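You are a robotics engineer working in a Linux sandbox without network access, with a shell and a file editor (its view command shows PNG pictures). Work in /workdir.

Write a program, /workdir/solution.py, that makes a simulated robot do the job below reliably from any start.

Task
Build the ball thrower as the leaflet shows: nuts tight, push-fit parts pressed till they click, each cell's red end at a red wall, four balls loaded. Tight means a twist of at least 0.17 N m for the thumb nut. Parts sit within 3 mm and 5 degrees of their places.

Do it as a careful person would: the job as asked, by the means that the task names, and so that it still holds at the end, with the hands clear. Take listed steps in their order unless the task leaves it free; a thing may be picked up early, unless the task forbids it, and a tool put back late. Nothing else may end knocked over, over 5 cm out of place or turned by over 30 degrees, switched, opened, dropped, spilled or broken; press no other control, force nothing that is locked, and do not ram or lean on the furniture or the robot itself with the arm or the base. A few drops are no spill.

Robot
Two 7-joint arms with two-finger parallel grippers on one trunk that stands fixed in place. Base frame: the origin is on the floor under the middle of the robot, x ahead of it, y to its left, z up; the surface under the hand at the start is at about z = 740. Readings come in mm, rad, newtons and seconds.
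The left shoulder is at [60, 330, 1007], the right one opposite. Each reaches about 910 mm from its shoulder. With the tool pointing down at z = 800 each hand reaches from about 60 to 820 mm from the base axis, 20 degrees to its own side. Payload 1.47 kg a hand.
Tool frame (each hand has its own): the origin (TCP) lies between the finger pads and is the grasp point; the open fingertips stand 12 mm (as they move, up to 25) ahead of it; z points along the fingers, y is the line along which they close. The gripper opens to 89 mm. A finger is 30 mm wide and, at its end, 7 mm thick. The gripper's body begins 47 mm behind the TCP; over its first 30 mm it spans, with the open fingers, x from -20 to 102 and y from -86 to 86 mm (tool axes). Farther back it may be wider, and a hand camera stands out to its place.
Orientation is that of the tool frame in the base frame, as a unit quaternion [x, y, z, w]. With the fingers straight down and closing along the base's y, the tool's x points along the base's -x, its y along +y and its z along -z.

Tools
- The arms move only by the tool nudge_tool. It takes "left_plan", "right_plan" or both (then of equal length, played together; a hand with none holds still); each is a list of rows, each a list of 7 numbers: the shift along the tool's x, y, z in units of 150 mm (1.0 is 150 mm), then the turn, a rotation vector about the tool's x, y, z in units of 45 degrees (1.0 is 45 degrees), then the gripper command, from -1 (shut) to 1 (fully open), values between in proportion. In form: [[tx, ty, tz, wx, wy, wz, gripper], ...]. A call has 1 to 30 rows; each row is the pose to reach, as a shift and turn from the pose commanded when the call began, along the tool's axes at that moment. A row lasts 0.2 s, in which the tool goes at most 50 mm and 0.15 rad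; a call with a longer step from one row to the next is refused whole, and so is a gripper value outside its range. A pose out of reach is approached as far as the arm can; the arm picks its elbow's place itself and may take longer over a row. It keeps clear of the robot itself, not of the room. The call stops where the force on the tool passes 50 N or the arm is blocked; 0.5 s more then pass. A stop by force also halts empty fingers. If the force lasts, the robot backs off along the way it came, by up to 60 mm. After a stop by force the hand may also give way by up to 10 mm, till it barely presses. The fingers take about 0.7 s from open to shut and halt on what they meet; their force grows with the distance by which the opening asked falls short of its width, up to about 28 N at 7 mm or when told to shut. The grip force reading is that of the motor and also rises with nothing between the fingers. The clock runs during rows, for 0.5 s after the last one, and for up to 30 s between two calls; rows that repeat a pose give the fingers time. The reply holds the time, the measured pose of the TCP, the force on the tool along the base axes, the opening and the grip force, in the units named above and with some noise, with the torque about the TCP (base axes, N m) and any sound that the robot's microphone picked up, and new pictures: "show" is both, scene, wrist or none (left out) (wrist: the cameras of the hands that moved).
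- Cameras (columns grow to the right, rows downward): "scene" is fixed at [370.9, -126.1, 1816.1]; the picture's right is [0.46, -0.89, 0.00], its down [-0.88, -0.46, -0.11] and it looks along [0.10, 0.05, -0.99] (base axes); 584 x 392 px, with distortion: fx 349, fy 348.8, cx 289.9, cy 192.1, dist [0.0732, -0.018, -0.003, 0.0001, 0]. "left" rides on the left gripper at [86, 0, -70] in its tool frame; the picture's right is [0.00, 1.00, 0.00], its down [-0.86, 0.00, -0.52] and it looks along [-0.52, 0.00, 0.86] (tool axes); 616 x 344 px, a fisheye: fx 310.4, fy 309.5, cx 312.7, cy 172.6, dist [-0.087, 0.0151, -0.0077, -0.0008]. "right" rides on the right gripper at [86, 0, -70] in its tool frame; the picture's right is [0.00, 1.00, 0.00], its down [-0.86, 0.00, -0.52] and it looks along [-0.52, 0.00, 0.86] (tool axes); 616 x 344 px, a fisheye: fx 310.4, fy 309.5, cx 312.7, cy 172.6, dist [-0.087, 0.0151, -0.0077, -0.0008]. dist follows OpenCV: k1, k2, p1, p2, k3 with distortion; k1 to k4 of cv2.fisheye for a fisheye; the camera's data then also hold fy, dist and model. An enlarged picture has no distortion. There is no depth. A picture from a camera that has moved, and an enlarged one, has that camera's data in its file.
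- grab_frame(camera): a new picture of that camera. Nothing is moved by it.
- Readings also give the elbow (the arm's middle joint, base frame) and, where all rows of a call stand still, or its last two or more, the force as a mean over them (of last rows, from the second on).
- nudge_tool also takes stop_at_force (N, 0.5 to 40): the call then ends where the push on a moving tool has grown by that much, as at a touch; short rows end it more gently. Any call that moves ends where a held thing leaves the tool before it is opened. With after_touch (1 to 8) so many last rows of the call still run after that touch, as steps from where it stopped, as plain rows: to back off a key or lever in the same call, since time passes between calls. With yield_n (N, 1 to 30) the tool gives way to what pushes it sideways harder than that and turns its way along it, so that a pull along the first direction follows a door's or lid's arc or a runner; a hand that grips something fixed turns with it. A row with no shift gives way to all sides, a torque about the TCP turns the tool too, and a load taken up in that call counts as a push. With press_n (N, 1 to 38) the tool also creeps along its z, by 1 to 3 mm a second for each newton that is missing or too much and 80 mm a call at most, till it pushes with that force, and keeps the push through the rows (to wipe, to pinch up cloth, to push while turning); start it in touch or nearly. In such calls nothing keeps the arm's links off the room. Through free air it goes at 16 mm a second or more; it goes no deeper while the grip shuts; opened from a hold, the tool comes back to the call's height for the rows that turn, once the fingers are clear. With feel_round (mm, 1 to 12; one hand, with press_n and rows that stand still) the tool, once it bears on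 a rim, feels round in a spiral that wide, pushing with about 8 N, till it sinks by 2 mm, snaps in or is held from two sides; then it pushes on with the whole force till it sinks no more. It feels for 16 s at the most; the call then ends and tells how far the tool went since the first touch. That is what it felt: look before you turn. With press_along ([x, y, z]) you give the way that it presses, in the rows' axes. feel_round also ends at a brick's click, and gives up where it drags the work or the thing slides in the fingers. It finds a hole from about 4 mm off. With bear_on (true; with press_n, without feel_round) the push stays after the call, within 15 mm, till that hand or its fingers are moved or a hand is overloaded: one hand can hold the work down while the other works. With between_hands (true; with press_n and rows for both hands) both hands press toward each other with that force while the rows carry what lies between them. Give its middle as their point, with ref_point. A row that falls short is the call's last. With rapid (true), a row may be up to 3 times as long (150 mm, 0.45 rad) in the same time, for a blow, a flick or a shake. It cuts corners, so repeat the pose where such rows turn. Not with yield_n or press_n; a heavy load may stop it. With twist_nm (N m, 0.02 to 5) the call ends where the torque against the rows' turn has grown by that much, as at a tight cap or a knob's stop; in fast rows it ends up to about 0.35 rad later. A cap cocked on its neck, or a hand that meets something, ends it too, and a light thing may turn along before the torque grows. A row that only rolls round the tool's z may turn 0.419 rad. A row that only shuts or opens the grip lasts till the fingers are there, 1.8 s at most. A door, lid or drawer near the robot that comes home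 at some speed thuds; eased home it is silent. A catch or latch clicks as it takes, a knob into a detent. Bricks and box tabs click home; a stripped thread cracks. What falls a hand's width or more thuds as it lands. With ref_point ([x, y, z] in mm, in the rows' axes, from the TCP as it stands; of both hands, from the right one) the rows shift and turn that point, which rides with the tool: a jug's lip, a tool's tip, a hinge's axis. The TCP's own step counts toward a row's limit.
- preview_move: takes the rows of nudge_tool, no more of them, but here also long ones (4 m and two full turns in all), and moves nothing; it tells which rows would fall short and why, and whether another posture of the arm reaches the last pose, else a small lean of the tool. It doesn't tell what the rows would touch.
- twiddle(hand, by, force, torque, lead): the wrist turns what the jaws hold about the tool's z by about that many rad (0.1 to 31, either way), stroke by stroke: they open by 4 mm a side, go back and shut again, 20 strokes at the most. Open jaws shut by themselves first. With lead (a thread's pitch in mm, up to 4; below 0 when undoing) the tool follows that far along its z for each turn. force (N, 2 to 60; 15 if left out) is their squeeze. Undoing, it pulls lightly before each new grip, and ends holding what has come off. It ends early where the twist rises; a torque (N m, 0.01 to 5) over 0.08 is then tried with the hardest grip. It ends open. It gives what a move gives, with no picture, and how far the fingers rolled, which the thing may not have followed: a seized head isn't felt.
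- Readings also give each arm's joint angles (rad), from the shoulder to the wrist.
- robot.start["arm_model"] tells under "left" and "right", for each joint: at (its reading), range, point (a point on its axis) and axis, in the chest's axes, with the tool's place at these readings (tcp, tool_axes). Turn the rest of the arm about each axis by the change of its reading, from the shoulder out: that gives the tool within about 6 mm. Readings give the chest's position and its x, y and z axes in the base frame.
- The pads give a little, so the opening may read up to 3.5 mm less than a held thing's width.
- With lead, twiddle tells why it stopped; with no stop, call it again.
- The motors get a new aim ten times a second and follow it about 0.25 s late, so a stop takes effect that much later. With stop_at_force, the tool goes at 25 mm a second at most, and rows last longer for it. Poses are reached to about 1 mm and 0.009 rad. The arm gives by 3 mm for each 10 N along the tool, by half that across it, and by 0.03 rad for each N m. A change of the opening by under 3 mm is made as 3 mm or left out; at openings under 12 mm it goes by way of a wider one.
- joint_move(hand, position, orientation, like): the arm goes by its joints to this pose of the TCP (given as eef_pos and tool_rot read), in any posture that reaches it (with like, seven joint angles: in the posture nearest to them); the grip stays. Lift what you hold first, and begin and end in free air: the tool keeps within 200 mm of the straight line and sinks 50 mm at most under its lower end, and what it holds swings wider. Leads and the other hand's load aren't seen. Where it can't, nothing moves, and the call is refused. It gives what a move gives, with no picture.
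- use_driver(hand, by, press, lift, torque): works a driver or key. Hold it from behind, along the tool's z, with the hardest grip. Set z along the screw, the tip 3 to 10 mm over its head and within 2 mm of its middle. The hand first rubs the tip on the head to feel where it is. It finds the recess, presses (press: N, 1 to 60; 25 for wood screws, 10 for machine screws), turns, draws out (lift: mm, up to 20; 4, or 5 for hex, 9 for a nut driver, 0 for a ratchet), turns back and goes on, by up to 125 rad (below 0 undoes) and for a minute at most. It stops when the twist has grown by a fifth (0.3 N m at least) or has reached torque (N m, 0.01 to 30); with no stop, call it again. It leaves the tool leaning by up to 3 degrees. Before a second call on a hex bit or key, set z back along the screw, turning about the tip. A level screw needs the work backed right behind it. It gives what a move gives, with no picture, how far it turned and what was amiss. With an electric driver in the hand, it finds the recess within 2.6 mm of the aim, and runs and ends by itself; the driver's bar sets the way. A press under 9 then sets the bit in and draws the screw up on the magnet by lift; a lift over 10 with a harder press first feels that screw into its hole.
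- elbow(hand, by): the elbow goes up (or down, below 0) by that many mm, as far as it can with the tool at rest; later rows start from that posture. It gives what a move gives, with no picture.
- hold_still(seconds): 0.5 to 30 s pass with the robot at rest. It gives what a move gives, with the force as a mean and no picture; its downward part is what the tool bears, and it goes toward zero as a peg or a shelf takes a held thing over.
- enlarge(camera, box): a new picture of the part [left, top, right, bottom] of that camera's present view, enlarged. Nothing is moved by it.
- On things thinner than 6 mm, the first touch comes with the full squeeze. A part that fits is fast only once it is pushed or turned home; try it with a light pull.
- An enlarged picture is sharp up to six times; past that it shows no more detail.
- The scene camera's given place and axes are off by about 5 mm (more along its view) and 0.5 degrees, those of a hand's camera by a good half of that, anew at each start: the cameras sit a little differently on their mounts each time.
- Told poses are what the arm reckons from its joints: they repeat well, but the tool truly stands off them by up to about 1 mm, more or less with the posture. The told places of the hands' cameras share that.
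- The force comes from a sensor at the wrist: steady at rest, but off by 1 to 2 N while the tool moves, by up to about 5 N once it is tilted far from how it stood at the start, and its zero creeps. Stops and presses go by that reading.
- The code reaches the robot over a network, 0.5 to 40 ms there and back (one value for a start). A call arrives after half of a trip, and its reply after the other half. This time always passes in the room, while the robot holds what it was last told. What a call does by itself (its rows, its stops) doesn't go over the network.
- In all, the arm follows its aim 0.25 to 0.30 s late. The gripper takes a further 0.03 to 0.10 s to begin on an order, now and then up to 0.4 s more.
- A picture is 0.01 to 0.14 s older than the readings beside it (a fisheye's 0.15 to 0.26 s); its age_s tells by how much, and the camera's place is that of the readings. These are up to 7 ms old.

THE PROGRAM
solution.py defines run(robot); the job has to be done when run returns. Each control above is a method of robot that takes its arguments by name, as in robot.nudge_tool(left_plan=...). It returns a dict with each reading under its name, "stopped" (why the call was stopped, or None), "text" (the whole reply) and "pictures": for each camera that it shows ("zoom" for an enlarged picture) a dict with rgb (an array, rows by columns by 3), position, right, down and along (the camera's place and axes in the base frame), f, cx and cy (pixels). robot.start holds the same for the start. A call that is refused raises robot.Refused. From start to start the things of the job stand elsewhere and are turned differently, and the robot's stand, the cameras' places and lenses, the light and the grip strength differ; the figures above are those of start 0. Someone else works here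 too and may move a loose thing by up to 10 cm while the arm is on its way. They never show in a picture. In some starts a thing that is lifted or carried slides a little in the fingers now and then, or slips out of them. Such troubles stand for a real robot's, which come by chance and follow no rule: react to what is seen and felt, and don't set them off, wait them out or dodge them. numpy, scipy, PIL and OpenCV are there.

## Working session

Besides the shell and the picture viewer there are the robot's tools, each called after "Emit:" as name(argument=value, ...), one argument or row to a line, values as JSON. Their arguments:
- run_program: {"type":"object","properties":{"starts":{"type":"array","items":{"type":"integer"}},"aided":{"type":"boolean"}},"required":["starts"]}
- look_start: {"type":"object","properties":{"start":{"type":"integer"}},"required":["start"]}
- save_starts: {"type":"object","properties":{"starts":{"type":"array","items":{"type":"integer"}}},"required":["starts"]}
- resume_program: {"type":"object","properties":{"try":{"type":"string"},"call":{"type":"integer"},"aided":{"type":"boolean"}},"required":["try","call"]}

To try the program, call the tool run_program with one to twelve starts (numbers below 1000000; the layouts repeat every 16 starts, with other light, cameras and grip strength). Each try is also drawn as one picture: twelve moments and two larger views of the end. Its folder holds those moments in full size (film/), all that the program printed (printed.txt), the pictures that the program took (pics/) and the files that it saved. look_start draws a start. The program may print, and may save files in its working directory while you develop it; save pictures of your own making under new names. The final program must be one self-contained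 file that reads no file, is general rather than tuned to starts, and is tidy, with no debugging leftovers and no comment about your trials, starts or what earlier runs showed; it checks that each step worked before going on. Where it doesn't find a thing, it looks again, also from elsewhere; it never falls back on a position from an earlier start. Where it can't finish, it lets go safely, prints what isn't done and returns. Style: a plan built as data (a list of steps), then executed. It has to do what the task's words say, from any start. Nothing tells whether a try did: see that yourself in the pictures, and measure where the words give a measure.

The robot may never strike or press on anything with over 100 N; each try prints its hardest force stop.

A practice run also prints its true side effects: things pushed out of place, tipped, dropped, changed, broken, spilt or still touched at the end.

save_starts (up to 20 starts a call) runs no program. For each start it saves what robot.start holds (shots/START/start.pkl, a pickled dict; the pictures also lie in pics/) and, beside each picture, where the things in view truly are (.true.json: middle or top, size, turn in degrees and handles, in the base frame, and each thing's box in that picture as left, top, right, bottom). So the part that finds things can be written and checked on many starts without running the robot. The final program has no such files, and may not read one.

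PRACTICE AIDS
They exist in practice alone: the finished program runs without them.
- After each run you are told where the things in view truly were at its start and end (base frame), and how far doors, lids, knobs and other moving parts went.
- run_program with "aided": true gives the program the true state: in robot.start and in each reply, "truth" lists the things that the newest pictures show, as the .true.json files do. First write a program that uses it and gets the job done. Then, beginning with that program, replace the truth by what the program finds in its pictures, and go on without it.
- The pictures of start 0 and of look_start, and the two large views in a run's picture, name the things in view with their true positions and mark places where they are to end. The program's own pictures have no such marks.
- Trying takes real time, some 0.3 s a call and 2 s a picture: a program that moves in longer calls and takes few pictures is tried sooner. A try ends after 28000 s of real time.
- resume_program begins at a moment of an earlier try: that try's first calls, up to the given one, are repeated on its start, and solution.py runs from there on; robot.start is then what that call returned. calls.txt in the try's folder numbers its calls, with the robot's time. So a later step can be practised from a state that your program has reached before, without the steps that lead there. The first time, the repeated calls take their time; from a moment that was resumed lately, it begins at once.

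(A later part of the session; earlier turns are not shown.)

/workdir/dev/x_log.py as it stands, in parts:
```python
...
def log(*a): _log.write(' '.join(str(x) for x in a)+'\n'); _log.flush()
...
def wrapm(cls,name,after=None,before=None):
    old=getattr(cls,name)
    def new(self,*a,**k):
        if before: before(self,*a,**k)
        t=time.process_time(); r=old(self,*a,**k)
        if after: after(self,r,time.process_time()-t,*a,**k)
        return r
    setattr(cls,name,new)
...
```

```bash
cd /workdir; cat src/60_work.py
```

```text
# ---------------------------------------------------------------- the work

@dataclass
class Load:
    """A part in a hand."""
    part: Thing
    grasp: Grasp
    pose: Pose            # in the tool's frame
    support: float = 0    # the share of its edges that showed when it was gripped

    @property
    def shape(self):
        """The part's shape as it looks in the fingers."""
        kind, share = self.part.kind, (self.grasp.arm.width + 0.7) / self.grasp.width
        return Squashed(kind.shape, self.pose.R[1], share) if kind in (WHEEL, BALL) else kind.shape


class Builder:
    def __init__(self, robot):
        readings = dict(robot.start)
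        self.arms = [Arm(robot, side, readings) for side in ("left", "right")]
        self.bench = Bench()
        self.planner = Planner(self.bench, self.arms)
        self.load = None
        self.wary = False     # after a mishap the hands come down slowly, ready for a touch
        self.lookout = None   # the arm, and its pose in the base's frame, from which the balls are counted
        self.empty = None     # how green the balls' places looked from there before any was loaded

    # ---- moving about

    def withdraw(self, arm):
        """Takes a hand to its gate, and sets the elbow upright."""
        if not arm.is_at(arm.rest) and (arm.aim.p[2] < arm.gate.p[2] - 40 or self.bench.those("fitted")):
            arm.move(*self.planner.route(arm, arm.gate))
        arm.swing(arm.gate)

    def park(self, arm):
        if not arm.is_at(arm.rest):
            self.withdraw(arm)
            arm.swing(arm.rest)

    def travel(self, arm, goal, opening=None):
        """Takes a hand to the goal, with the other one out of its way; with no opening given it carries the load."""
        self.park(self.arms[arm.sign > 0])
        if opening is None:
            arm.go(*self.planner.carry(arm, goal, self.load.part.kind.shape, self.load.pose), pace=18, rest=2)
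            if not arm.holds(self.load.grasp.width):
                raise Trouble("it has slipped in the fingers")
        else:
            if arm.is_at(arm.rest) or abs(arm.angles[2]) > 0.45:
                self.withdraw(arm)
            arm.opening = min(opening, FULL_OPENING)
            way = self.planner.route(arm, goal)
            if self.wary and way[-2].gap(goal)[0] > 3:
                arm.go(*way[:-1])
                arm.go(goal, pace=5, stop_at_force=6)
            else:
                arm.go(*way, rest=2)

    # ---- looking about

    def look_round(self, arm, tumbled):
        view = arm.look()
        if not arm.calibrated and arm.opening == FULL_OPENING:
            arm.calibrate(view)
        self.bench.note_mat(view)
        self.bench.forget_gone(view, arm.fingers)
        self.bench.discover(arm, view, tumbled)

    def search(self, places, tumbled, enough):
        """Looks at one place after another, each a point and the distance to see it from, till enough() is true."""
        eyes = []
        for point, distance in places:
            if enough():
                return
            try:
                arm, tool = self.planner.viewpoint(point, distance, [eye for at, eye in eyes if np.allclose(at, point)])
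                eyes.append((point, tool(CAMERA.p)))
                self.travel(arm, tool, FULL_OPENING)
            except Trouble:
                continue
            self.look_round(arm, tumbled)

    def mat_points(self, xs, ys):
        return [self.bench.mat([*(self.bench.mat_size / 2 * (x, y)), 0]) for y in ys for x in xs]

    def survey(self):
        """Finds the mat, and on it the base and all the parts."""
        bench = self.bench
        for arm in self.arms:
            arm.calibrate(arm.lens)
            bench.note_mat(arm.lens)
            self.withdraw(arm)
            bench.note_mat(arm.look())
        if bench.mat is None:
            raise DeadEnd("the mat is nowhere to be seen")
        places = [(point, 340) for point in self.mat_points((0, -0.6, 0.6), (0,))]
        places += [(point, 270) for point in self.mat_points((0.6, 0, -0.6), (-0.5, 0.5))]
        self.search(places, False, lambda: not bench.missing())

    def gauge(self, arm):
        """Touches the base between the motors' cups, which tells the mat's height, and sets the arm's camera right by it."""
        bench, spot, reach = self.bench, np.array([0, -50, DECK]), finger_reach(0) - 0.6
        tools = Pose.stack([Pose(bench.base.pose(spot) + (reach + 8) * Z, down(yaw)) for yaw in range(0, 360, 15)])
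        _, tool = self.planner.stand(tools, 0, bench.solids(), [arm])
        self.travel(arm, tool.raised(25), 0)
        view = arm.look_at(bench.base.corners())
        bench.measure_base(view, spot, [arm.fingers])
        touched = arm.creep(tool, tool.raised(-16), force=3)
        level = arm.pose.p[2] - reach - DECK
        arm.go(tool.raised(25), pace=15)
        if not touched or level > bench.level + 7:
            bench.base.state = "lost"
            raise Trouble("the fingertips did not meet the base's top")
        bench.set_level(level)
        shift = bench.measure_base(view, spot, [(hand_shape(0, False), tool.raised(25))])
        arm.mount, arm.level = view.told.inverse() * view.camera.shifted(shift), level
        bench.set_level(np.mean([each.level for each in self.arms if each.level]))

    def find(self, kind):
        """Makes sure that a loose thing of that kind is known: else looks all over the mat and round it."""
        def found():
            return self.bench.those("loose", kind=kind)

        places = [(point, 300) for point in self.mat_points((0, -0.6, 0.6), (0,)) * 2]
        places += [(point, 230) for point in self.mat_points((0.9, 0.45, 0, -0.45, -0.9), (-0.6, 0.6))]
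        places += [(point, 280) for point in self.mat_points((1.3, 0.5, -0.5, -1.3), (-1.4,)) + self.mat_points((-1.3, 1.3), (0.5,))]
        self.search(places, True, found)
        if not found():
            raise DeadEnd(f"no {kind.name} is to be seen")

    # ---- taking and leaving parts

    def locate(self, arm, part):
        """Measures a loose part from where the hand is."""
        bench, others = self.bench, [arm.fingers, *self.bench.solids(part)]
        view = arm.look_at(part.corners(10))
        seen = bench.measure(view, part.kind, part.pose, others)
        if not seen.sure:
            seen = bench.identify(view, part.kind, part.pose, rests(part.kind), others)
        if not seen.likely:
            part.state = "lost"
            raise Trouble(f"the {part.kind.name} is not where it was")
        part.pose, part.flat = part.kind.nearest(seen.pose, part.pose), seen.flat

    def pick(self, part, grasp):
        """Grips the part, unless it turns out to lie so differently that the grasp has to be chosen anew."""
        arm, kind, openings = grasp.arm, part.kind, (grasp.width, grasp.opening)
        tool, part.pose = grasp.source * grasp.hold, grasp.source
        lowest = tool(hand_shape(round(openings[1])).points)[:, 2].min()
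        self.travel(arm, tool.raised(part.pose(kind.shape.points)[:, 2].max() + 15 - lowest), openings[1])
        self.look_round(arm, False)
        if part.state == "lost":
            raise Trouble(f"the {kind.name} is not where it was")
        if part.pose.gap(grasp.source)[0] > 20:
            return False
        self.locate(arm, part)
        tool = part.pose * grasp.hold
        moved, turned = part.pose.gap(grasp.source)
        if moved > 6 or turned > 8 or self.planner.crowding(tool, openings, self.bench.obstacles(part)) == np.inf:
            return False
        arm.creep(tool.raised(arm.pose.p[2] - tool.p[2] - 5), tool, pace=5, force=6)
        if arm.pose.gap(tool)[0] > 3:
            raise Trouble(f"the fingers met something on their way to the {kind.name}")
        arm.grip(0)
        if not arm.holds(grasp.width):
            arm.grip(openings[1])
            raise Trouble(f"the fingers did not close on the {kind.name}")
        held = arm.pose.inverse() * part.pose
        held.p[1] = (held * grasp.hold).inverse()(held.p)[1]
        part.state, part.home, self.load = "held", False, Load(part, grasp, held)
        loose = 0.05 if part.flat else 1
        pose, self.load.support = fit(arm.look_at(part.corners(10)), self.load.shape, arm.pose * held,
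                                      (1.5, 1.5, loose, loose, loose, 0.5), [arm.fingers, *self.bench.solids()])
        self.load.pose = arm.pose.inverse() * pose
        return True

    def drag(self, part):
        """Draws a part that cannot be gripped where it lies a little way aside, with the fingertips on its top."""
        arm, tool, shift = self.planner.drag(part)
        part.missed.append(tool.raised(100))
        self.travel(arm, tool.raised(20), 0)
        if arm.creep(tool.raised(5), tool.raised(-5), pace=2, force=3):
            arm.creep(arm.pose.shifted(shift), force=6)
        arm.move(arm.aim.raised(35), pace=15, rest=2)
        part.state = "lost"
        raise Trouble(f"the {part.kind.name} could not be gripped where it lay")

    def check_load(self, view):
        """Measures how the part sits in the fingers; it may have slid since it was gripped."""
        load, arm = self.load, self.load.grasp.arm
        guess, others = arm.pose * load.pose, [arm.fingers, *self.bench.solids()]
        pose, support = fit(view, load.shape, guess, (1.5, 1, 0.05, 0.3, 0.05, 0.4), others, axes=arm.pose.R)
        if pose.gap(guess)[0] > 0.6 or support < 0.8 * load.support:
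            slid, better = fit(view, load.shape, guess, (3, 1, 4, 0.5, 5, 0.5), others, 8, arm.pose.R)
            pose = slid if better > support + 0.03 else pose
        load.part.pose, load.pose = pose, arm.pose.inverse() * pose

    def release(self):
        """Opens the fingers and lifts them clear."""
        load, arm = self.load, self.load.grasp.arm
        arm.grip(load.grasp.width + 8)
        load.part.state, load.part.pose, self.load = "loose", arm.pose * load.pose, None
        arm.move(arm.aim.raised(35), pace=15, rest=2)

    def lay_down(self, target):
        load, arm = self.load, self.load.grasp.arm
        self.travel(arm, target.raised(20) * load.pose.inverse())
        self.check_load(arm.look_at((arm.pose * load.pose)(load.part.kind.shape.corners(15))))
        arm.creep(target.raised(12) * load.pose.inverse(), target.raised(-6) * load.pose.inverse(), force=3)
        self.release()

    # ---- fitting parts

    def look_at_seat(self, arm, part, step):
        """A picture of the part and of the base round its seat, in which the base is measured anew."""
        around = self.bench.base.pose(np.add(step.place, 50 * np.array([X, Y, -X, -Y])) * (1, 1, 0) + DECK * Z)
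        view = arm.look_at(np.vstack([part.corners(10), around]))
        self.bench.measure_base(view, np.array(step.place), [arm.fingers, part.solid], part)
        return view

    def tuck_in(self, arm, step, seat, goal):
        """Sets one end of a cell in first and slides it to its wall, so that the other end clears the other wall."""
        def tilted(along, back, height=step.entry - 5):
            return goal.changed(np.r_[height * Z - back * along, np.cross(Z, along) * np.radians(9)], seat.p + 32 * along - 5 * Z)

        along = min((seat.R[:, 2], -seat.R[:, 2]), key=lambda along: arm.strain(tilted(along, 0)))
        arm.creep(tilted(along, 3, step.entry + 3))
        arm.creep(tilted(along, 3), force=3)
        arm.creep(tilted(along, -4), pace=0.5, force=2)
        goal = goal.shifted(((arm.pose.p - tilted(along, 0).p) @ along - 0.4) * along)
        arm.creep(goal.raised(step.entry - 5), pace=1)
        return goal

    def insert(self, arm, step, seat, feel):
        """Lowers the held part into its seat, feeling that far round if it stands on a rim. Tells whether it went in."""
        goal = seat * self.load.pose.inverse()

        def height():
            return arm.pose.p[2] - goal.p[2]

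        def outside():
            return height() > step.inside and not arm.clicked

        if step.kind is CELL:
            goal = self.tuck_in(arm, step, seat, goal)
            arm.creep(goal.raised(-2), pace=2)
        elif not arm.creep(goal.raised(step.entry + 6), goal.raised(step.entry + 3)):
            arm.creep(goal.raised(step.entry + 1.5), goal.raised(-2), pace=3 if step.entry > 20 else 2)
        if height() > step.entry + 3:
            return False
        while outside():
            before = height()
            arm.press(7)
            if height() > before - 1:
                break
            if outside():
                arm.creep(arm.pose.raised(-2 - height()))
        if outside():
            arm.press(22 if step.finish == "push" else 10, feel)
        if step.finish == "push" and not outside() and not arm.clicked:
            arm.press(22)
        went_in = not outside()
        arm.press(1)
        return went_in

    def fit_load(self, step):
        """Carries the held part to its seat, sets it in and lets go."""
        load, arm, part = self.load, self.load.grasp.arm, self.load.part
        for feel in (2, 3.5, 5):
            seat = part.kind.nearest(self.bench.base.pose * step.handover, load.grasp.target)
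            self.travel(arm, seat.raised(step.entry + 9) * load.pose.inverse())
            part.pose = arm.pose * load.pose
            self.check_load(self.look_at_seat(arm, part, step))
            seat, arm.clicked = part.kind.nearest(self.bench.base.pose * step.handover, part.pose), False
            if step.fall:
                return self.drop_in(step, seat)
            if self.insert(arm, step, seat, feel):
                break
            arm.go(arm.pose.raised(step.entry + 9 - (arm.pose * load.pose).p[2] + seat.p[2]), pace=5)
        else:
            self.bench.base.state = "lost"
            raise Trouble("it would not go in")
        self.release()
        part.home = arm.clicked or step.finish == "rest"
        self.inspect(arm, part, step)

    def inspect(self, arm, part, step):
        """Checks that the part is in its seat, if need be from other sides. Returns its height over its place."""
        bench, kind, eyes = self.bench, part.kind, []
        guess = bench.base.pose.inverse() * kind.nearest(bench.base.pose * step.seat, part.pose)
        guess = guess.raised(np.clip(bench.misfit(part, step)[1], 0, step.inside))
        for _ in range(3):
            if eyes:
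                arm, tool = self.planner.viewpoint(part.middle, 170, eyes)
                self.travel(arm, tool, FULL_OPENING)
            view, others = self.look_at_seat(arm, part, step), [arm.fingers, *bench.solids(part)]
            eyes.append(view.camera.p)
            pose, support = fit(view, kind.shape, bench.base.pose * guess, (0.5, 0.5, 3, 1, 1, 1), others, 6)
            seen = Sighting(kind, pose, False, support, *agreement(view, kind.shape, pose, others))
            if seen.likely:
                part.state, part.pose, part.flat = "loose", pose, False
                if bench.seated(step) is part:
                    return bench.misfit(part, step)[1]
        part.state, part.home = "loose" if seen.likely else "lost", False
        raise Trouble("it is not in its seat")

    def press_home(self, part):
        """Presses a part that sits in its seat with the fingertips, till it clicks or sinks no more."""
        arm, tool = self.planner.fingertips(part)
        self.travel(arm, tool.raised(25), part.step.top[2])
        self.inspect(arm, part, part.step)
        _, tool = self.planner.fingertips(part, [arm])
        self.travel(arm, tool.raised(8), part.step.top[2])
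        arm.clicked = False
        if not arm.creep(tool.raised(4), tool.raised(-5), pace=2):
            raise Trouble("the fingertips did not meet it")
        for force in (30, 37):
            if not arm.clicked:
                arm.press(force)
        arm.press(1)
        arm.move(arm.aim.raised(35), pace=15, rest=2)
        part.home = self.inspect(arm, part, part.step) < (3 if arm.clicked else 1.5)

    def screw_home(self, part):
        """Turns a nut down its stud stroke by stroke, and then till it is tight."""
        grip, step = NUT.grips[0], part.step

        def gripping(yaw):
            return Pose(part.pose(grip.point) + (finger_reach(grip.width) - 5) * Z, down(yaw))

        arm, tool = self.planner.stand(Pose.stack([gripping(yaw) for yaw in range(0, 360, 15)]), grip.width + 9,
                                       self.bench.solids(part))
        self.travel(arm, tool.raised(20), grip.width + 9)
        for _ in range(16):
            arm.roll(arm.roll_room()[0])
            arm.play([arm.aim] * 2)
            tool = arm.pose
            height = self.inspect(arm, part, step)
            if arm.pose.gap(tool)[0] > 5:
                return
            arm.creep(gripping(lean_and_yaw(tool.R)[1]), pace=5, force=6)
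            arm.grip(0)
            if not arm.holds(grip.width):
                arm.grip(grip.width + 9)
                raise Trouble("the fingers did not close on it")
            stroke = arm.roll_room()[1]
            if arm.roll(stroke, sink=stroke / (2 * np.pi) + 0.5 * (height > 5.5), twist_nm=0.25)["stopped"]:
                arm.play([arm.aim] * 3)
                for _ in range(8):
                    if -arm.twist < TIGHT and arm.roll_room()[1] > 0:
                        arm.roll(0.08, pace=0.03)
            tight = -arm.twist >= TIGHT
            arm.grip(grip.width + 9)
            if tight:
                arm.move(arm.aim.raised(30), pace=15, rest=2)
                part.home = self.inspect(arm, part, step) < 2
                return
        raise Trouble("it does not come tight")

    # ---- loading the balls

    def look_at_tube(self):
        """How green each ball's place looks from the front."""
        bench, base = self.bench, self.bench.base.pose
        if self.lookout is None:
            arm, tool = self.planner.viewpoint(base((0, 6, 135)), 220, along=base.R @ (0, 0.77, -0.64))
            self.lookout = arm, base.inverse() * tool
        arm, tool = self.lookout
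        self.travel(arm, base * tool, FULL_OPENING)
        view, others = arm.look(), [arm.fingers, *bench.solids(*bench.those("fitted", kind=BALL))]
        return {step: greenness(view, base(step.place), others) for step in PLAN if step.fall}

    def count_balls(self):
        """Takes a lost ball as loaded for each of the places that has turned greener since it was empty."""
        for step, green in self.look_at_tube().items():
            lost = self.bench.those("lost", kind=BALL)
            if lost and green > self.empty[step] + 0.09 and not self.done(step):
                ball = lost[0]
                ball.state, ball.pose, ball.step, ball.home = "fitted", self.bench.base.pose * step.seat, step, True

    def drop_in(self, step, handover):
        """Lets the held ball fall into the funnel."""
        ball = self.load.part
        self.load.grasp.arm.creep(handover * self.load.pose.inverse())
        self.release()
        ball.state = "lost"
        self.count_balls()
        if not self.done(step):
            raise Trouble("it is not to be seen in the thrower")

    # ---- the plan

    def let_go(self):
        """Puts back what is still in a hand, and lifts the hands clear."""
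        load = self.load
        if load:
            arm = load.grasp.arm
            try:
                if arm.holds(load.grasp.width):
                    self.lay_down(load.grasp.source)
            finally:
                if self.load and not arm.holds(load.grasp.width):
                    load.part.state, load.part.pose, self.load = "lost", arm.pose * load.pose, None
        for arm in self.arms:
            if arm.aim.p[2] < self.bench.level + 150:
                arm.move(arm.aim.raised(35), pace=15)

    def recover(self):
        """After a mishap: frees the hand, and looks for what has gone round where it was last."""
        self.let_go()
        for thing in self.bench.those("lost"):
            if thing.pose:
                spot = np.r_[thing.middle[:2], self.bench.level]
                self.search([(spot, 250), (spot, 320)], True, lambda: thing.kind not in self.bench.missing())
        if self.empty and BALL in self.bench.missing():
            self.count_balls()

    def bring(self, step, patient):
        """Brings a part for the step to its seat, or else a stage nearer to it."""
        part, grasp, direct = self.planner.next_move(step, patient)
        if not grasp.arm or len(part.missed) % 5 == 4:
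            self.drag(part)
        try:
            if self.pick(part, grasp):
                self.fit_load(step) if direct else self.lay_down(grasp.target)
                part.missed.clear()
        except Trouble:
            if part.state != "lost" and (self.load is None or grasp.arm.holds(grasp.width)):
                part.missed.append(grasp.source * grasp.hold)
            if part.state == "loose":
                part.state = "lost"
            raise

    def advance(self, step, patient):
        """Does the next thing that the step needs."""
        self.find(BASE)
        for arm in self.arms[::-1]:
            if arm.level is None:
                self.gauge(arm)
        if step.fall and self.empty is None:
            self.empty = self.look_at_tube()
        part = self.bench.seated(step)
        if part is None:
            self.find(step.kind)
            self.bring(step, patient)
        elif step.finish == "screw":
            self.screw_home(part)
        elif step.top:
            self.press_home(part)
        else:
            part.home = True

    def done(self, step):
        return any(part.step is step and part.home for part in self.bench.those("fitted"))

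    def carry_out(self, step):
        mishap = self.wary = False
        for attempt in range(24):
            try:
                if mishap:
                    self.recover()
                if self.done(step):
                    break
                mishap = False
                self.advance(step, patient=attempt % 8 < 6)
            except Trouble as trouble:
                print(f"{step.name}: {trouble}")
                mishap = self.wary = True
        if not self.done(step):
            raise DeadEnd(f"giving up on the {step.name}")
        part = self.bench.seated(step)
        part.pose = part.kind.nearest(self.bench.base.pose * step.seat, part.pose)

    def build(self, plan):
        try:
            self.survey()
            for step in plan:
                self.carry_out(step)
        except (Trouble, DeadEnd) as trouble:
            print(trouble)
        for tidy in (self.let_go, *(functools.partial(self.park, arm) for arm in self.arms)):
            try:
                tidy()
            except Trouble as trouble:
                print(trouble)
        undone = [step.name for step in plan if not self.done(step)]
        print("Not done: " + ", ".join(undone) if undone else "The thrower is built and loaded.")


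def run(robot):
    Builder(robot).build(PLAN)
```

```bash
cd /workdir; head -c 1500 runs/029_start11/calls.txt; echo; grep -n -i "lean\|stopp" runs/029_start11/calls.txt | head; grep -n "leant" runs/029_start11/log.txt | cut -c1-300 | head -3; cat build.sh; cat dev/x_log.py dev/x_run.py; du -sh runs; df -h /workdir | tail -1
```

```text
1 1.5 s joint_move
2 1.6 s grab_frame
3 4.0 s joint_move
4 4.0 s grab_frame
5 8.5 s nudge_tool
6 8.6 s grab_frame
7 9.9 s enlarge
8 11.2 s enlarge
9 12.9 s enlarge
10 13.7 s enlarge
11 14.7 s enlarge
12 14.9 s enlarge
13 16.0 s enlarge
14 17.0 s enlarge
15 17.7 s enlarge
16 18.1 s enlarge
17 18.5 s enlarge
18 20.6 s joint_move
19 24.4 s nudge_tool
20 24.4 s grab_frame
21 24.9 s enlarge
22 25.2 s enlarge
23 26.0 s enlarge
24 26.4 s enlarge
25 27.0 s enlarge
26 27.3 s enlarge
27 27.9 s enlarge
28 28.2 s enlarge
29 28.5 s enlarge
30 30.5 s joint_move
31 34.0 s nudge_tool
32 34.0 s grab_frame
33 34.2 s enlarge
34 34.6 s enlarge
35 35.4 s enlarge
36 35.7 s enlarge
37 36.2 s enlarge
38 41.0 s nudge_tool
39 41.0 s grab_frame
40 45.1 s nudge_tool
41 45.1 s grab_frame
42 49.0 s nudge_tool
43 49.8 s joint_move
44 53.1 s nudge_tool
45 53.1 s grab_frame
46 53.5 s enlarge
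47 56.8 s nudge_tool
48 57.5 s joint_move
49 62.9 s nudge_tool
50 62.9 s enlarge
51 66.3 s nudge_tool
52 67.4 s nudge_tool
53 72.3 s nudge_tool
54 73.2 s joint_move
55 79.4 s nudge_tool
56 79.4 s enlarge
57 82.9 s nudge_tool
58 84.0 s nudge_tool
59 88.6 s nudge_tool
60 88.6 s grab_frame
61 88.7 s enlarge
62 92.5 s nudge_tool
63 93.4 s nudge_tool
64 93.4 s enlarge
65 98.6 s nudge_tool
66 98.6 s enlarge
67 99.7 s nudge_tool
68 102.2 s nudge_tool
69 104.2 s nudge_tool
70 105.1 s nudge_tool
71 106.6 s nudge_tool
72 106.6 s enlarge
73 112.5 s nudge_tool
74 113.4 s joint_move
75 120.4 s nudge_tool
76 120.4 s grab_frame
77 120.
202:     #235 [393.8]  {} p [382.4 203.9 976.6] F [0.6 0.1 0. ] M [ 0.    0.07 -0.01] w 33.1 | the left forearm leant on something, up to 37 N / hardest press of base, trunk or arm so far: 36 N / stops so far: 1 / stopped in row 20 (left hand): the arm was blocked; the commanded pose is now the meas
#!/bin/bash
cd /workdir; cat src/[0-9]*.py "$@" | python3 -c "import sys; print(sys.stdin.read().rstrip())" > solution.py; python3 -c "import ast;ast.parse(open('solution.py').read())"; wc -l solution.py
import pickle, time, base64, os, json
_log=open('log.txt','w'); _say=print
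def log(*a): _log.write(' '.join(str(x) for x in a)+'\n'); _log.flush()
def print(*a): log('PRINT',*a); _say(*a)
np.set_printoptions(precision=2, suppress=True, linewidth=200)
def rel(a,b):
    return np.r_[b.inverse()(a.p),np.degrees(Rotation.from_matrix(b.R.T@a.R).as_rotvec())]
CALLS=[0]; NOW=[0.]; VERBOSE=False
def wrapm(cls,name,after=None,before=None):
    old=getattr(cls,name)
    def new(self,*a,**k):
        if before: before(self,*a,**k)
        t=time.process_time(); r=old(self,*a,**k)
        if after: after(self,r,time.process_time()-t,*a,**k)
        return r
    setattr(cls,name,new)
def _called(self,r,t,name,**a):
    CALLS[0]+=1; NOW[0]=r.get('time_s',NOW[0])
    if name not in('grab_frame','enlarge'):
        extra={k:v for k,v in a.items() if not k.endswith('_plan') and k not in('press_along','like','position','orientation')}
        lines=[l for l in r['text'].split('\n') if not l.startswith(('left_','right_','time_s','chest')) and 'joints allow' not in l]
        if self.side=='left' and r['left_elbow'][1]>345: lines.append(f"ELBOW {np.array(r['left_elbow'])} j1 {self.angles[0]}")
        if extra or r['stopped'] or VERBOSE or lines: log(f"     #{CALLS[0]} [{r['time_s']:.1f}] {name.replace('nudge_tool','')} {extra} p {self.pose.p} F {np.array(r[self.side+'_wrist_force'])} M {np.array(r[self.side+'_moment'])} w {self.width} |",' / '.join(lines).replace('the force on the tool changed by as much as was asked; the commanded pose now lies on the row\'s line, as far along as the tool got','touch')[:300])
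wrapm(Arm,'call',_called)
def _tag(self,v,t,*a): v.n=CALLS[0]; pickle.dump((self.side,self.mount.p,self.green,(self.pose.p,self.pose.R),self.width),open(f'v{v.n:03d}.pk','wb'))
wrapm(Arm,'look',_tag); wrapm(Arm,'look_at',_tag)
def overlay(name,v,things,occ=()):
    im=(255*(v.rgb/255.)**0.65).astype(np.uint8).copy()
    for (sh,po),col in zip(things,[(255,0,255),(0,255,255),(255,255,0)]*9):
        P,T=edge_points(v,sh,po,[t for t in things if t[1] is not po]+list(occ),3000)
        for q in v.project(po(P)): cv2.circle(im,tuple((q*16).astype(int)),13,col,-1,cv2.LINE_AA,4)
    cv2.imwrite(name+'.jpg',im[::-1,::-1,::-1])
def kit(b,p): return b.base.pose.inverse()(p) if b.base.pose else p
def _ident(self,s,t,view,kind,guess,turns,others):
    log(f'   #{view.n} identify {kind.name} at {kit(self,s.pose.p)} up {s.pose.R[2]} sup {s.support:.2f} match {s.match:.2f} flat {s.flat} sure {s.sure} cpu {t:.1f}')
    overlay(f'o{view.n:03d}_{kind.name.split()[-1]}',view,[(kind.shape,s.pose)],others)
wrapm(Bench,'identify',_ident)
_fg=Bench.forget_gone
def _forget(self,view,f):
    before=self.those('loose'); _fg(self,view,f)
    for t in before:
        if t.state=='lost': log(f'   #{view.n} GONE',t.kind.name,kit(self,t.pose.p))
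Bench.forget_gone=_forget
wrapm(Bench,'discover',lambda self,r,t,arm,view,tumbled:log(f'  #{view.n} [{NOW[0]}] looked round {arm.side} eye {kit(self,view.camera.p)} missing',[k.name for k in self.missing()],f'cpu {t:.1f} level {self.level:.1f}'))
def misf(b,part,step):
    seat=part.kind.nearest(b.base.pose*step.seat,part.pose); return np.r_[b.base.pose.R.T@(part.pose.p-seat.p),rel(part.pose,seat)[3:]]
_fit=fit; FITS=[]
def fit(view,shape,guess,*a,**k):
    r=_fit(view,shape,guess,*a,**k); FITS.append((view,shape,guess,r)); del FITS[:-40]; return r
def isof(f,shape): return f[1] is shape or getattr(f[1],'shape',None) is shape
def lastfit(shape): return next(f for f in FITS[::-1] if isof(f,shape))
def _next(self,r,t,step,patient):
    part,g,direct=r
    if not g.arm: return log(f'  plan NONE from {kit(self.bench,part.pose.p)} up {part.pose.R[2]} cpu {t:.1f}')
    log(f'  plan {g.arm.side} cost {g.cost:.1f} lean {angle_between((g.source*g.hold).R[:,2],-Z):.0f},{g.lean:.0f} w {g.width} from {kit(self.bench,part.pose.p)} up {part.pose.R[2]}'+('' if direct else f' RELAY to {kit(self.bench,g.target.p)} up {g.target.R[2]}')+f' cpu {t:.1f}')
wrapm(Planner,'next_move',_next)
def _loc(self,r,t,arm,part):
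    v,_,g,(p,q)=lastfit(part.kind.shape); log(f'  #{v.n} located {part.kind.name} {kit(self.bench,part.pose.p)} flat {part.flat} sup {q:.2f}')
    if PICS: overlay(f'o{v.n:03d}_locate',v,[part.solid],[arm.fingers])
wrapm(Builder,'locate',_loc)
def _pick(self,r,t,part,g):
    if not r: log('  re-plan',rel(part.pose,g.source)); return
    log(f'  [{NOW[0]}] picked w {g.arm.width} in hand vs plan {rel(g.arm.pose*self.load.pose,g.arm.pose*g.hold.inverse())} sup {self.load.support:.2f}')
wrapm(Builder,'pick',_pick)
_cl=Builder.check_load
def _check(self,view):
    old=self.load.pose; n=len([f for f in FITS if f[0] is view]); _cl(self,view); L=self.load; fs=[f for f in FITS if f[0] is view and isof(f,L.part.kind.shape)]
    d=np.r_[L.pose(L.part.kind.shape.middle)-old(L.part.kind.shape.middle),np.degrees(Rotation.from_matrix(L.pose.R@old.R.T).as_rotvec())]
    log(f'  #{view.n} load moved {d} sup',[round(f[3][1],2) for f in fs],'w',L.grasp.arm.width)
    if PICS: overlay(f'o{view.n:03d}_load',view,[(L.shape,L.part.pose),(BASE.shape,self.bench.base.pose)],[L.grasp.arm.fingers]+self.bench.solids(self.bench.base))
Builder.check_load=_check
_mb=Bench.measure_base
def _base(self,view,*a,**k):
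    old=self.base.pose; sh=np.zeros(3)
    try: sh=_mb(self,view,*a,**k); return sh
    finally: log(f'  #{view.n} base {rel(self.base.pose,old)[[0,1,5]]} camera dz {sh[2]:.1f} sup {FITS[-2][3][1]:.2f} {FITS[-1][3][1]:.2f} level {self.level:.1f}')
Bench.measure_base=_base
GOAL=[None]
def _ins0(self,arm,step,seat,feel): GOAL[0]=seat*self.load.pose.inverse(),self.bench.base.pose.R
def _off(arm): return np.r_[GOAL[0][1].T@(arm.pose.p-GOAL[0][0].p),rel(arm.pose,GOAL[0][0])[3:]] if GOAL[0] else ''
def _ins(self,r,t,arm,step,seat,feel): log(f'  inserted {r} clicked {arm.clicked} off {_off(arm)}'); GOAL[0]=None
wrapm(Builder,'insert',_ins,_ins0)
wrapm(Arm,'creep',lambda self,r,t,*a,**k: GOAL[0] and r and log('      touch at',_off(self)))
wrapm(Arm,'press',lambda self,r,t,*a,**k: GOAL[0] and log('      pressed to',_off(self)))
_in=Builder.inspect
def _inspect(self,arm,part,step):
    try: return _in(self,arm,part,step)
    finally:
        v,_,g,(p,q)=lastfit(part.kind.shape); m=agreement(v,part.kind.shape,p,[arm.fingers,*self.bench.solids(part)])
        log(f'  #{v.n} [{NOW[0]}] inspect {part.state} {misf(self.bench,part,step)} sup {q:.2f} ({q/part.kind.usual:.2f}) match {m[0]:.2f} view {m[1]:.2f}')
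        if PICS: overlay(f'o{v.n:03d}_inspect',v,[(part.kind.shape,p)],[arm.fingers]+self.bench.solids(part))
Builder.inspect=_inspect
PICS=True
wrapm(Builder,'gauge',lambda self,r,t,arm: log(f'  gauged {arm.side} level {arm.level:.1f} mount {arm.mount.p}'))
wrapm(Builder,'look_at_tube',lambda self,r,t: log(f'  #{CALLS[0]} tube {self.lookout[0].side} eye {self.lookout[1](CAMERA.p)} green',np.array([r[s]-(self.empty[s] if self.empty else 0) for s in r])))
class Cap(Exception): pass
def _cap(self,*a,**k):
    if time.time()-T0>CAP: raise Cap()
wrapm(Arm,'call',None,_cap)
def dump(b,k):
    pp=lambda p:None if p is None else (p.p,p.R); be=b.bench
    S=dict(calls=CALLS[0],k=k,level=be.level,bare=np.packbits(be.bare),mat=(pp(be.mat),be.mat_size),
      things=[(t.state,pp(t.pose),t.flat,PLAN.index(t.step) if t.step else None,t.home) for t in be.things],
      arms=[(pp(a.mount),a.calibrated,a.green,pp(a.aim),a.opening,a.level) for a in b.arms],
      readings={k:v for k,v in b.arms[0].readings.items() if k!='pictures'},lens=LENS[0])
    pickle.dump(S,open(f'state{k:02d}.pk','wb'))
LENS=[None]
def _step0(self,step):
    k=PLAN.index(step); dump(self,k); log(f'=== {k} {step.name} after call {CALLS[0]} t={NOW[0]} real {time.time()-T0:.0f}')
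wrapm(Builder,'carry_out',None,_step0)
T0=time.time()
def run(robot):
    first=0
    if BLOB:
        import zlib
        S=pickle.loads(zlib.decompress(base64.b64decode(BLOB))); LENS[0]=S['lens']; first=S['k']; CALLS[0]=S['calls']
        robot.start={**S['readings'],**robot.start,'pictures':{k:{**v,'rgb':np.zeros((344,616,3),np.uint8)} for k,v in S['lens'].items()}}
        b=Builder(robot); be=b.bench; P=lambda p:None if p is None else Pose(*p)
        be.level=S['level'] if 'level' in S else 748.; be.bare=np.unpackbits(S['bare'])[:be.bare.size].reshape(be.bare.shape)>0; be.mat,be.mat_size=P(S['mat'][0]),S['mat'][1]
        for t,(s,p,f,k,h) in zip(be.things,S['things']): t.state,t.pose,t.flat,t.step,t.home=s,P(p),f,None if k is None else PLAN[k],h
        for a,(m,c,g,aim,o,*l) in zip(b.arms,S['arms']): a.mount,a.calibrated,a.green,a.aim,a.opening,a.level=P(m),c,g,P(aim),o,(l or [748.])[0]
        b.survey=lambda:None
    else:
        LENS[0]={k:{a:x for a,x in v.items() if a!='rgb'} for k,v in robot.start['pictures'].items()}
        b=Builder(robot)
    try: b.build(PLAN[first:LAST])
    except Cap: log('CAPPED')
    except Exception:
        import traceback; log(traceback.format_exc()); raise
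    log('END',NOW[0],f'real {time.time()-T0:.0f} cpu {time.process_time():.0f}')
BLOB=None; LAST=20; CAP=2600
3.5G	runs
/dev/vda        252G  5.1G   77G   7% /
```

View /workdir/runs/031_start10/film.png

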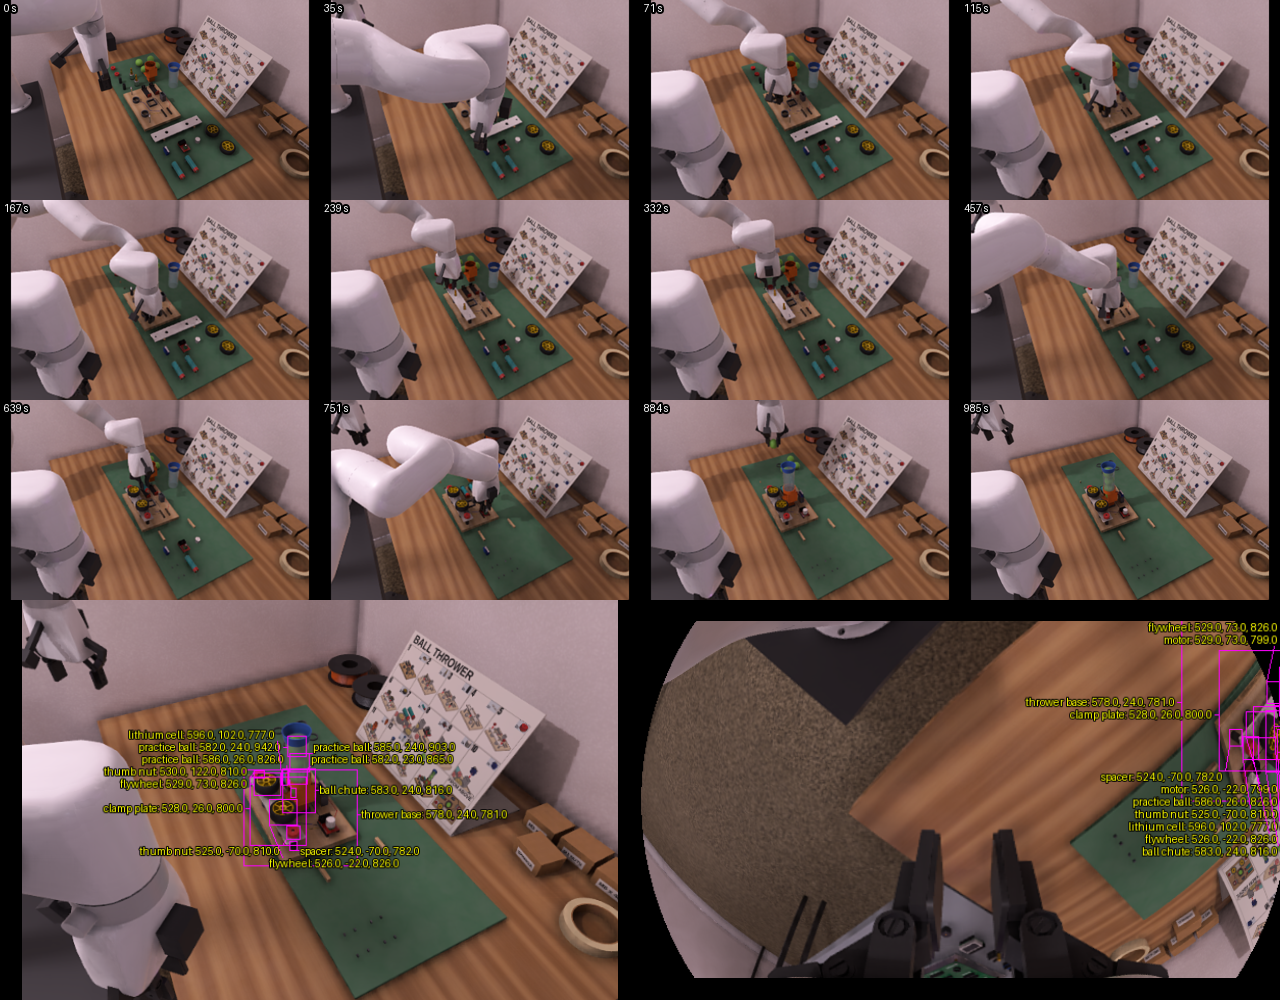

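```bash
cd /workdir; cat >> dev/x_log.py <<'E'
wrapm(Arm,'grip',None,lambda self,opening: opening>0 and abs(self.twist)>0.1 and log(f'  TWIST {-self.twist:.2f}'))
E
sed -i 's/CAP=2600/CAP=3000/' dev/x_run.py; ./build.sh dev/x_log.py dev/x_run.py
```

```text
2342 solution.py
```

Emit:
run_program(
  starts=[30,21,22,28],
)

```text
start 30: the program ran to its end; ended at 898 s after 515 calls; force stops 0; side effects: none; picture: runs/032_start30/film.png
truly, at the start (base frame, mm): thrower base middle [567.0, 91.0, 781.0], turned -93.0 degrees; clamp plate middle [593.0, -80.0, 760.0], turned -3.0 degrees; motor middle [581.0, 261.0, 781.0], turned -93.0 degrees; spacer middle [516.0, 264.0, 764.0], turned -93.0 degrees; motor middle [584.0, 321.0, 781.0], turned -93.0 degrees; spacer middle [519.0, 319.0, 764.0], turned -93.0 degrees; practice ball middle [669.0, 406.0, 768.0], turned -93.0 degrees; practice ball middle [665.0, 336.0, 768.0], turned -93.0 degrees; practice ball middle [739.0, 403.0, 768.0], turned -93.0 degrees; practice ball middle [735.0, 333.0, 768.0], turned -93.0 degrees; thumb nut middle [527.0, 384.0, 755.0], turned -93.0 degrees; flywheel middle [709.0, -162.0, 759.0], turned -93.0 degrees; lithium cell middle [495.0, -236.0, 757.0], turned -93.0 degrees; thumb nut middle [530.0, 444.0, 755.0], turned -93.0 degrees; flywheel middle [705.0, -251.0, 759.0], turned -93.0 degrees; lithium cell middle [550.0, -238.0, 757.0], turned -93.0 degrees
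truly, at the end (base frame, mm): thrower base middle [558.0, 92.0, 781.0], turned -93.0 degrees; clamp plate middle [508.0, 94.0, 800.0], turned 87.0 degrees; motor middle [505.0, 47.0, 799.0], turned -87.0 degrees; spacer middle [502.0, -2.0, 782.0], turned -129.0 degrees; motor middle [510.0, 141.0, 799.0], turned -131.0 degrees; practice ball middle [563.0, 93.0, 865.0], turned 145.0 degrees; practice ball middle [566.0, 90.0, 826.0], turned -131.0 degrees; practice ball middle [564.0, 89.0, 904.0], turned -172.0 degrees; practice ball middle [564.0, 92.0, 943.0], turned -129.0 degrees; thumb nut middle [513.0, 190.0, 810.0], turned -147.0 degrees; flywheel middle [505.0, 47.0, 826.0], turned -89.0 degrees; lithium cell middle [578.0, 169.0, 777.0], turned -94.0 degrees; thumb nut middle [503.0, -2.0, 810.0], turned -178.0 degrees; flywheel middle [510.0, 141.0, 826.0], turned -71.0 degrees; lithium cell middle [618.0, 166.0, 777.0], turned -94.0 degrees; ball chute middle [563.0, 91.0, 816.0], turned -93.0 degrees
The thrower is built and loaded.

start 21: the program ran to its end; ended at 867 s after 510 calls; force stops 0; side effects: mk ball1 broken; picture: runs/032_start21/film.png
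truly, at the start (base frame, mm): thrower base middle [561.0, 156.0, 781.0], turned -89.0 degrees; clamp plate middle [600.0, -13.0, 760.0], turned 1.0 degrees; motor middle [562.0, 326.0, 781.0], turned -89.0 degrees; spacer middle [497.0, 324.0, 764.0], turned -89.0 degrees; motor middle [560.0, 386.0, 781.0], turned -89.0 degrees; spacer middle [495.0, 379.0, 764.0], turned -89.0 degrees; practice ball middle [638.0, 478.0, 768.0], turned -89.0 degrees; practice ball middle [640.0, 408.0, 768.0], turned -89.0 degrees; practice ball middle [708.0, 480.0, 768.0], turned -89.0 degrees; practice ball middle [710.0, 410.0, 768.0], turned -89.0 degrees; thumb nut middle [499.0, 444.0, 755.0], turned -89.0 degrees; flywheel middle [722.0, -85.0, 759.0], turned -89.0 degrees; lithium cell middle [515.0, -175.0, 757.0], turned -89.0 degrees; thumb nut middle [497.0, 504.0, 755.0], turned -89.0 degrees; flywheel middle [725.0, -175.0, 759.0], turned -89.0 degrees; lithium cell middle [570.0, -174.0, 757.0], turned -89.0 degrees
truly, at the end (base frame, mm): thrower base middle [554.0, 158.0, 781.0], turned -89.0 degrees; clamp plate middle [504.0, 157.0, 800.0], turned 91.0 degrees; motor middle [504.0, 110.0, 799.0], turned -88.0 degrees; motor middle [503.0, 204.0, 799.0], turned -114.0 degrees; spacer middle [505.0, 62.0, 782.0], turned -130.0 degrees; practice ball middle [560.0, 160.0, 863.0], turned 164.0 degrees; practice ball middle [559.0, 156.0, 825.0], turned -118.0 degrees; practice ball middle [560.0, 160.0, 942.0], turned -135.0 degrees; practice ball middle [559.0, 157.0, 903.0], turned -118.0 degrees; thumb nut middle [505.0, 62.0, 810.0], turned -142.0 degrees; flywheel middle [504.0, 110.0, 826.0], turned -87.0 degrees; lithium cell middle [608.0, 237.0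, 777.0], turned -89.0 degrees; thumb nut middle [502.0, 253.0, 810.0], turned -149.0 degrees; flywheel middle [503.0, 204.0, 826.0], turned -78.0 degrees; lithium cell middle [568.0, 237.0, 777.0], turned -90.0 degrees; ball chute middle [559.0, 159.0, 816.0], turned -89.0 degrees
The thrower is built and loaded.

start 22: the program ran to its end; ended at 979 s after 558 calls; force stops 0; side effects: mk ball1 broken; picture: runs/032_start22/film.png
truly, at the start (base frame, mm): thrower base middle [522.0, -91.0, 781.0], turned -90.0 degrees; clamp plate middle [559.0, -261.0, 760.0], turned 0.0 degrees; motor middle [526.0, 79.0, 781.0], turned -90.0 degrees; spacer middle [461.0, 79.0, 764.0], turned -90.0 degrees; motor middle [526.0, 139.0, 781.0], turned -90.0 degrees; spacer middle [461.0, 134.0, 764.0], turned -90.0 degrees; practice ball middle [605.0, 229.0, 768.0], turned -90.0 degrees; practice ball middle [606.0, 159.0, 768.0], turned -90.0 degrees; practice ball middle [675.0, 230.0, 768.0], turned -90.0 degrees; practice ball middle [676.0, 160.0, 768.0], turned -90.0 degrees; thumb nut middle [466.0, 199.0, 755.0], turned -90.0 degrees; flywheel middle [679.0, -335.0, 759.0], turned -90.0 degrees; lithium cell middle [470.0, -421.0, 757.0], turned -90.0 degrees; thumb nut middle [465.0, 259.0, 755.0], turned -90.0 degrees; flywheel middle [680.0, -425.0, 759.0], turned -90.0 degrees; lithium cell middle [525.0, -421.0, 757.0], turned -90.0 degrees
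truly, at the end (base frame, mm): thrower base middle [505.0, -100.0, 781.0], turned -95.0 degrees; clamp plate middle [455.0, -95.0, 800.0], turned 85.0 degrees; motor middle [459.0, -49.0, 799.0], turned -111.0 degrees; spacer middle [447.0, -192.0, 782.0], turned -120.0 degrees; motor middle [451.0, -144.0, 799.0], turned -122.0 degrees; spacer middle [463.0, -1.0, 782.0], turned -111.0 degrees; practice ball middle [513.0, -103.0, 826.0], turned -128.0 degrees; practice ball middle [509.0, -100.0, 864.0], turned -148.0 degrees; practice ball middle [512.0, -101.0, 903.0], turned -136.0 degrees; practice ball middle [510.0, -99.0, 942.0], turned -122.0 degrees; thumb nut middle [447.0, -192.0, 810.0], turned -169.0 degrees; flywheel middle [459.0, -49.0, 826.0], turned -71.0 degrees; lithium cell middle [527.0, -24.0, 777.0], turned -95.0 degrees; thumb nut middle [463.0, -1.0, 810.0], turned -148.0 degrees; flywheel middle [451.0, -144.0, 826.0], turned -60.0 degrees; lithium cell middle [567.0, -27.0, 777.0], turned -95.0 degrees
right thumb nut: the thumb nut is not where it was
The thrower is built and loaded.

start 28: the program ran to its end; ended at 1094 s after 613 calls; force stops 0; side effects: mk ball1 broken; mk ball3 broken; picture: runs/032_start28/film.png
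truly, at the start (base frame, mm): thrower base middle [612.0, -86.0, 781.0], turned -92.0 degrees; clamp plate middle [641.0, -257.0, 760.0], turned -2.0 degrees; motor middle [623.0, 83.0, 781.0], turned -92.0 degrees; spacer middle [558.0, 86.0, 764.0], turned -92.0 degrees; motor middle [625.0, 143.0, 781.0], turned -92.0 degrees; spacer middle [560.0, 141.0, 764.0], turned -92.0 degrees; practice ball middle [708.0, 230.0, 768.0], turned -92.0 degrees; practice ball middle [706.0, 161.0, 768.0], turned -92.0 degrees; practice ball middle [778.0, 228.0, 768.0], turned -92.0 degrees; practice ball middle [776.0, 158.0, 768.0], turned -92.0 degrees; thumb nut middle [567.0, 206.0, 755.0], turned -92.0 degrees; flywheel middle [758.0, -337.0, 759.0], turned -92.0 degrees; lithium cell middle [545.0, -414.0, 757.0], turned -92.0 degrees; thumb nut middle [570.0, 266.0, 755.0], turned -92.0 degrees; flywheel middle [755.0, -427.0, 759.0], turned -92.0 degrees; lithium cell middle [600.0, -416.0, 757.0], turned -92.0 degrees
truly, at the end (base frame, mm): thrower base middle [601.0, -86.0, 781.0], turned -95.0 degrees; clamp plate middle [551.0, -81.0, 800.0], turned 85.0 degrees; motor middle [555.0, -34.0, 799.0], turned -102.0 degrees; spacer middle [542.0, -177.0, 782.0], turned -115.0 degrees; motor middle [547.0, -129.0, 799.0], turned -99.0 degrees; spacer middle [559.0, 15.0, 782.0], turned -104.0 degrees; practice ball middle [609.0, -89.0, 826.0], turned -135.0 degrees; practice ball middle [605.0, -85.0, 863.0], turned -174.0 degrees; practice ball middle [608.0, -87.0, 902.0], turned -116.0 degrees; practice ball middle [605.0, -85.0, 940.0], turned -118.0 degrees; thumb nut middle [560.0, 14.0, 810.0], turned -145.0 degrees; flywheel middle [555.0, -34.0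, 826.0], turned -71.0 degrees; lithium cell middle [624.0, -10.0, 777.0], turned -95.0 degrees; thumb nut middle [542.0, -177.0, 810.0], turned -155.0 degrees; flywheel middle [547.0, -129.0, 826.0], turned -60.0 degrees; lithium cell middle [664.0, -13.0, 777.0], turned -95.0 degrees
clamp plate: the right hand did not arrive (stopped in row 5 (right hand): the held thing left the tool; the commanded pose is now the measured one)
The thrower is built and loaded.
```

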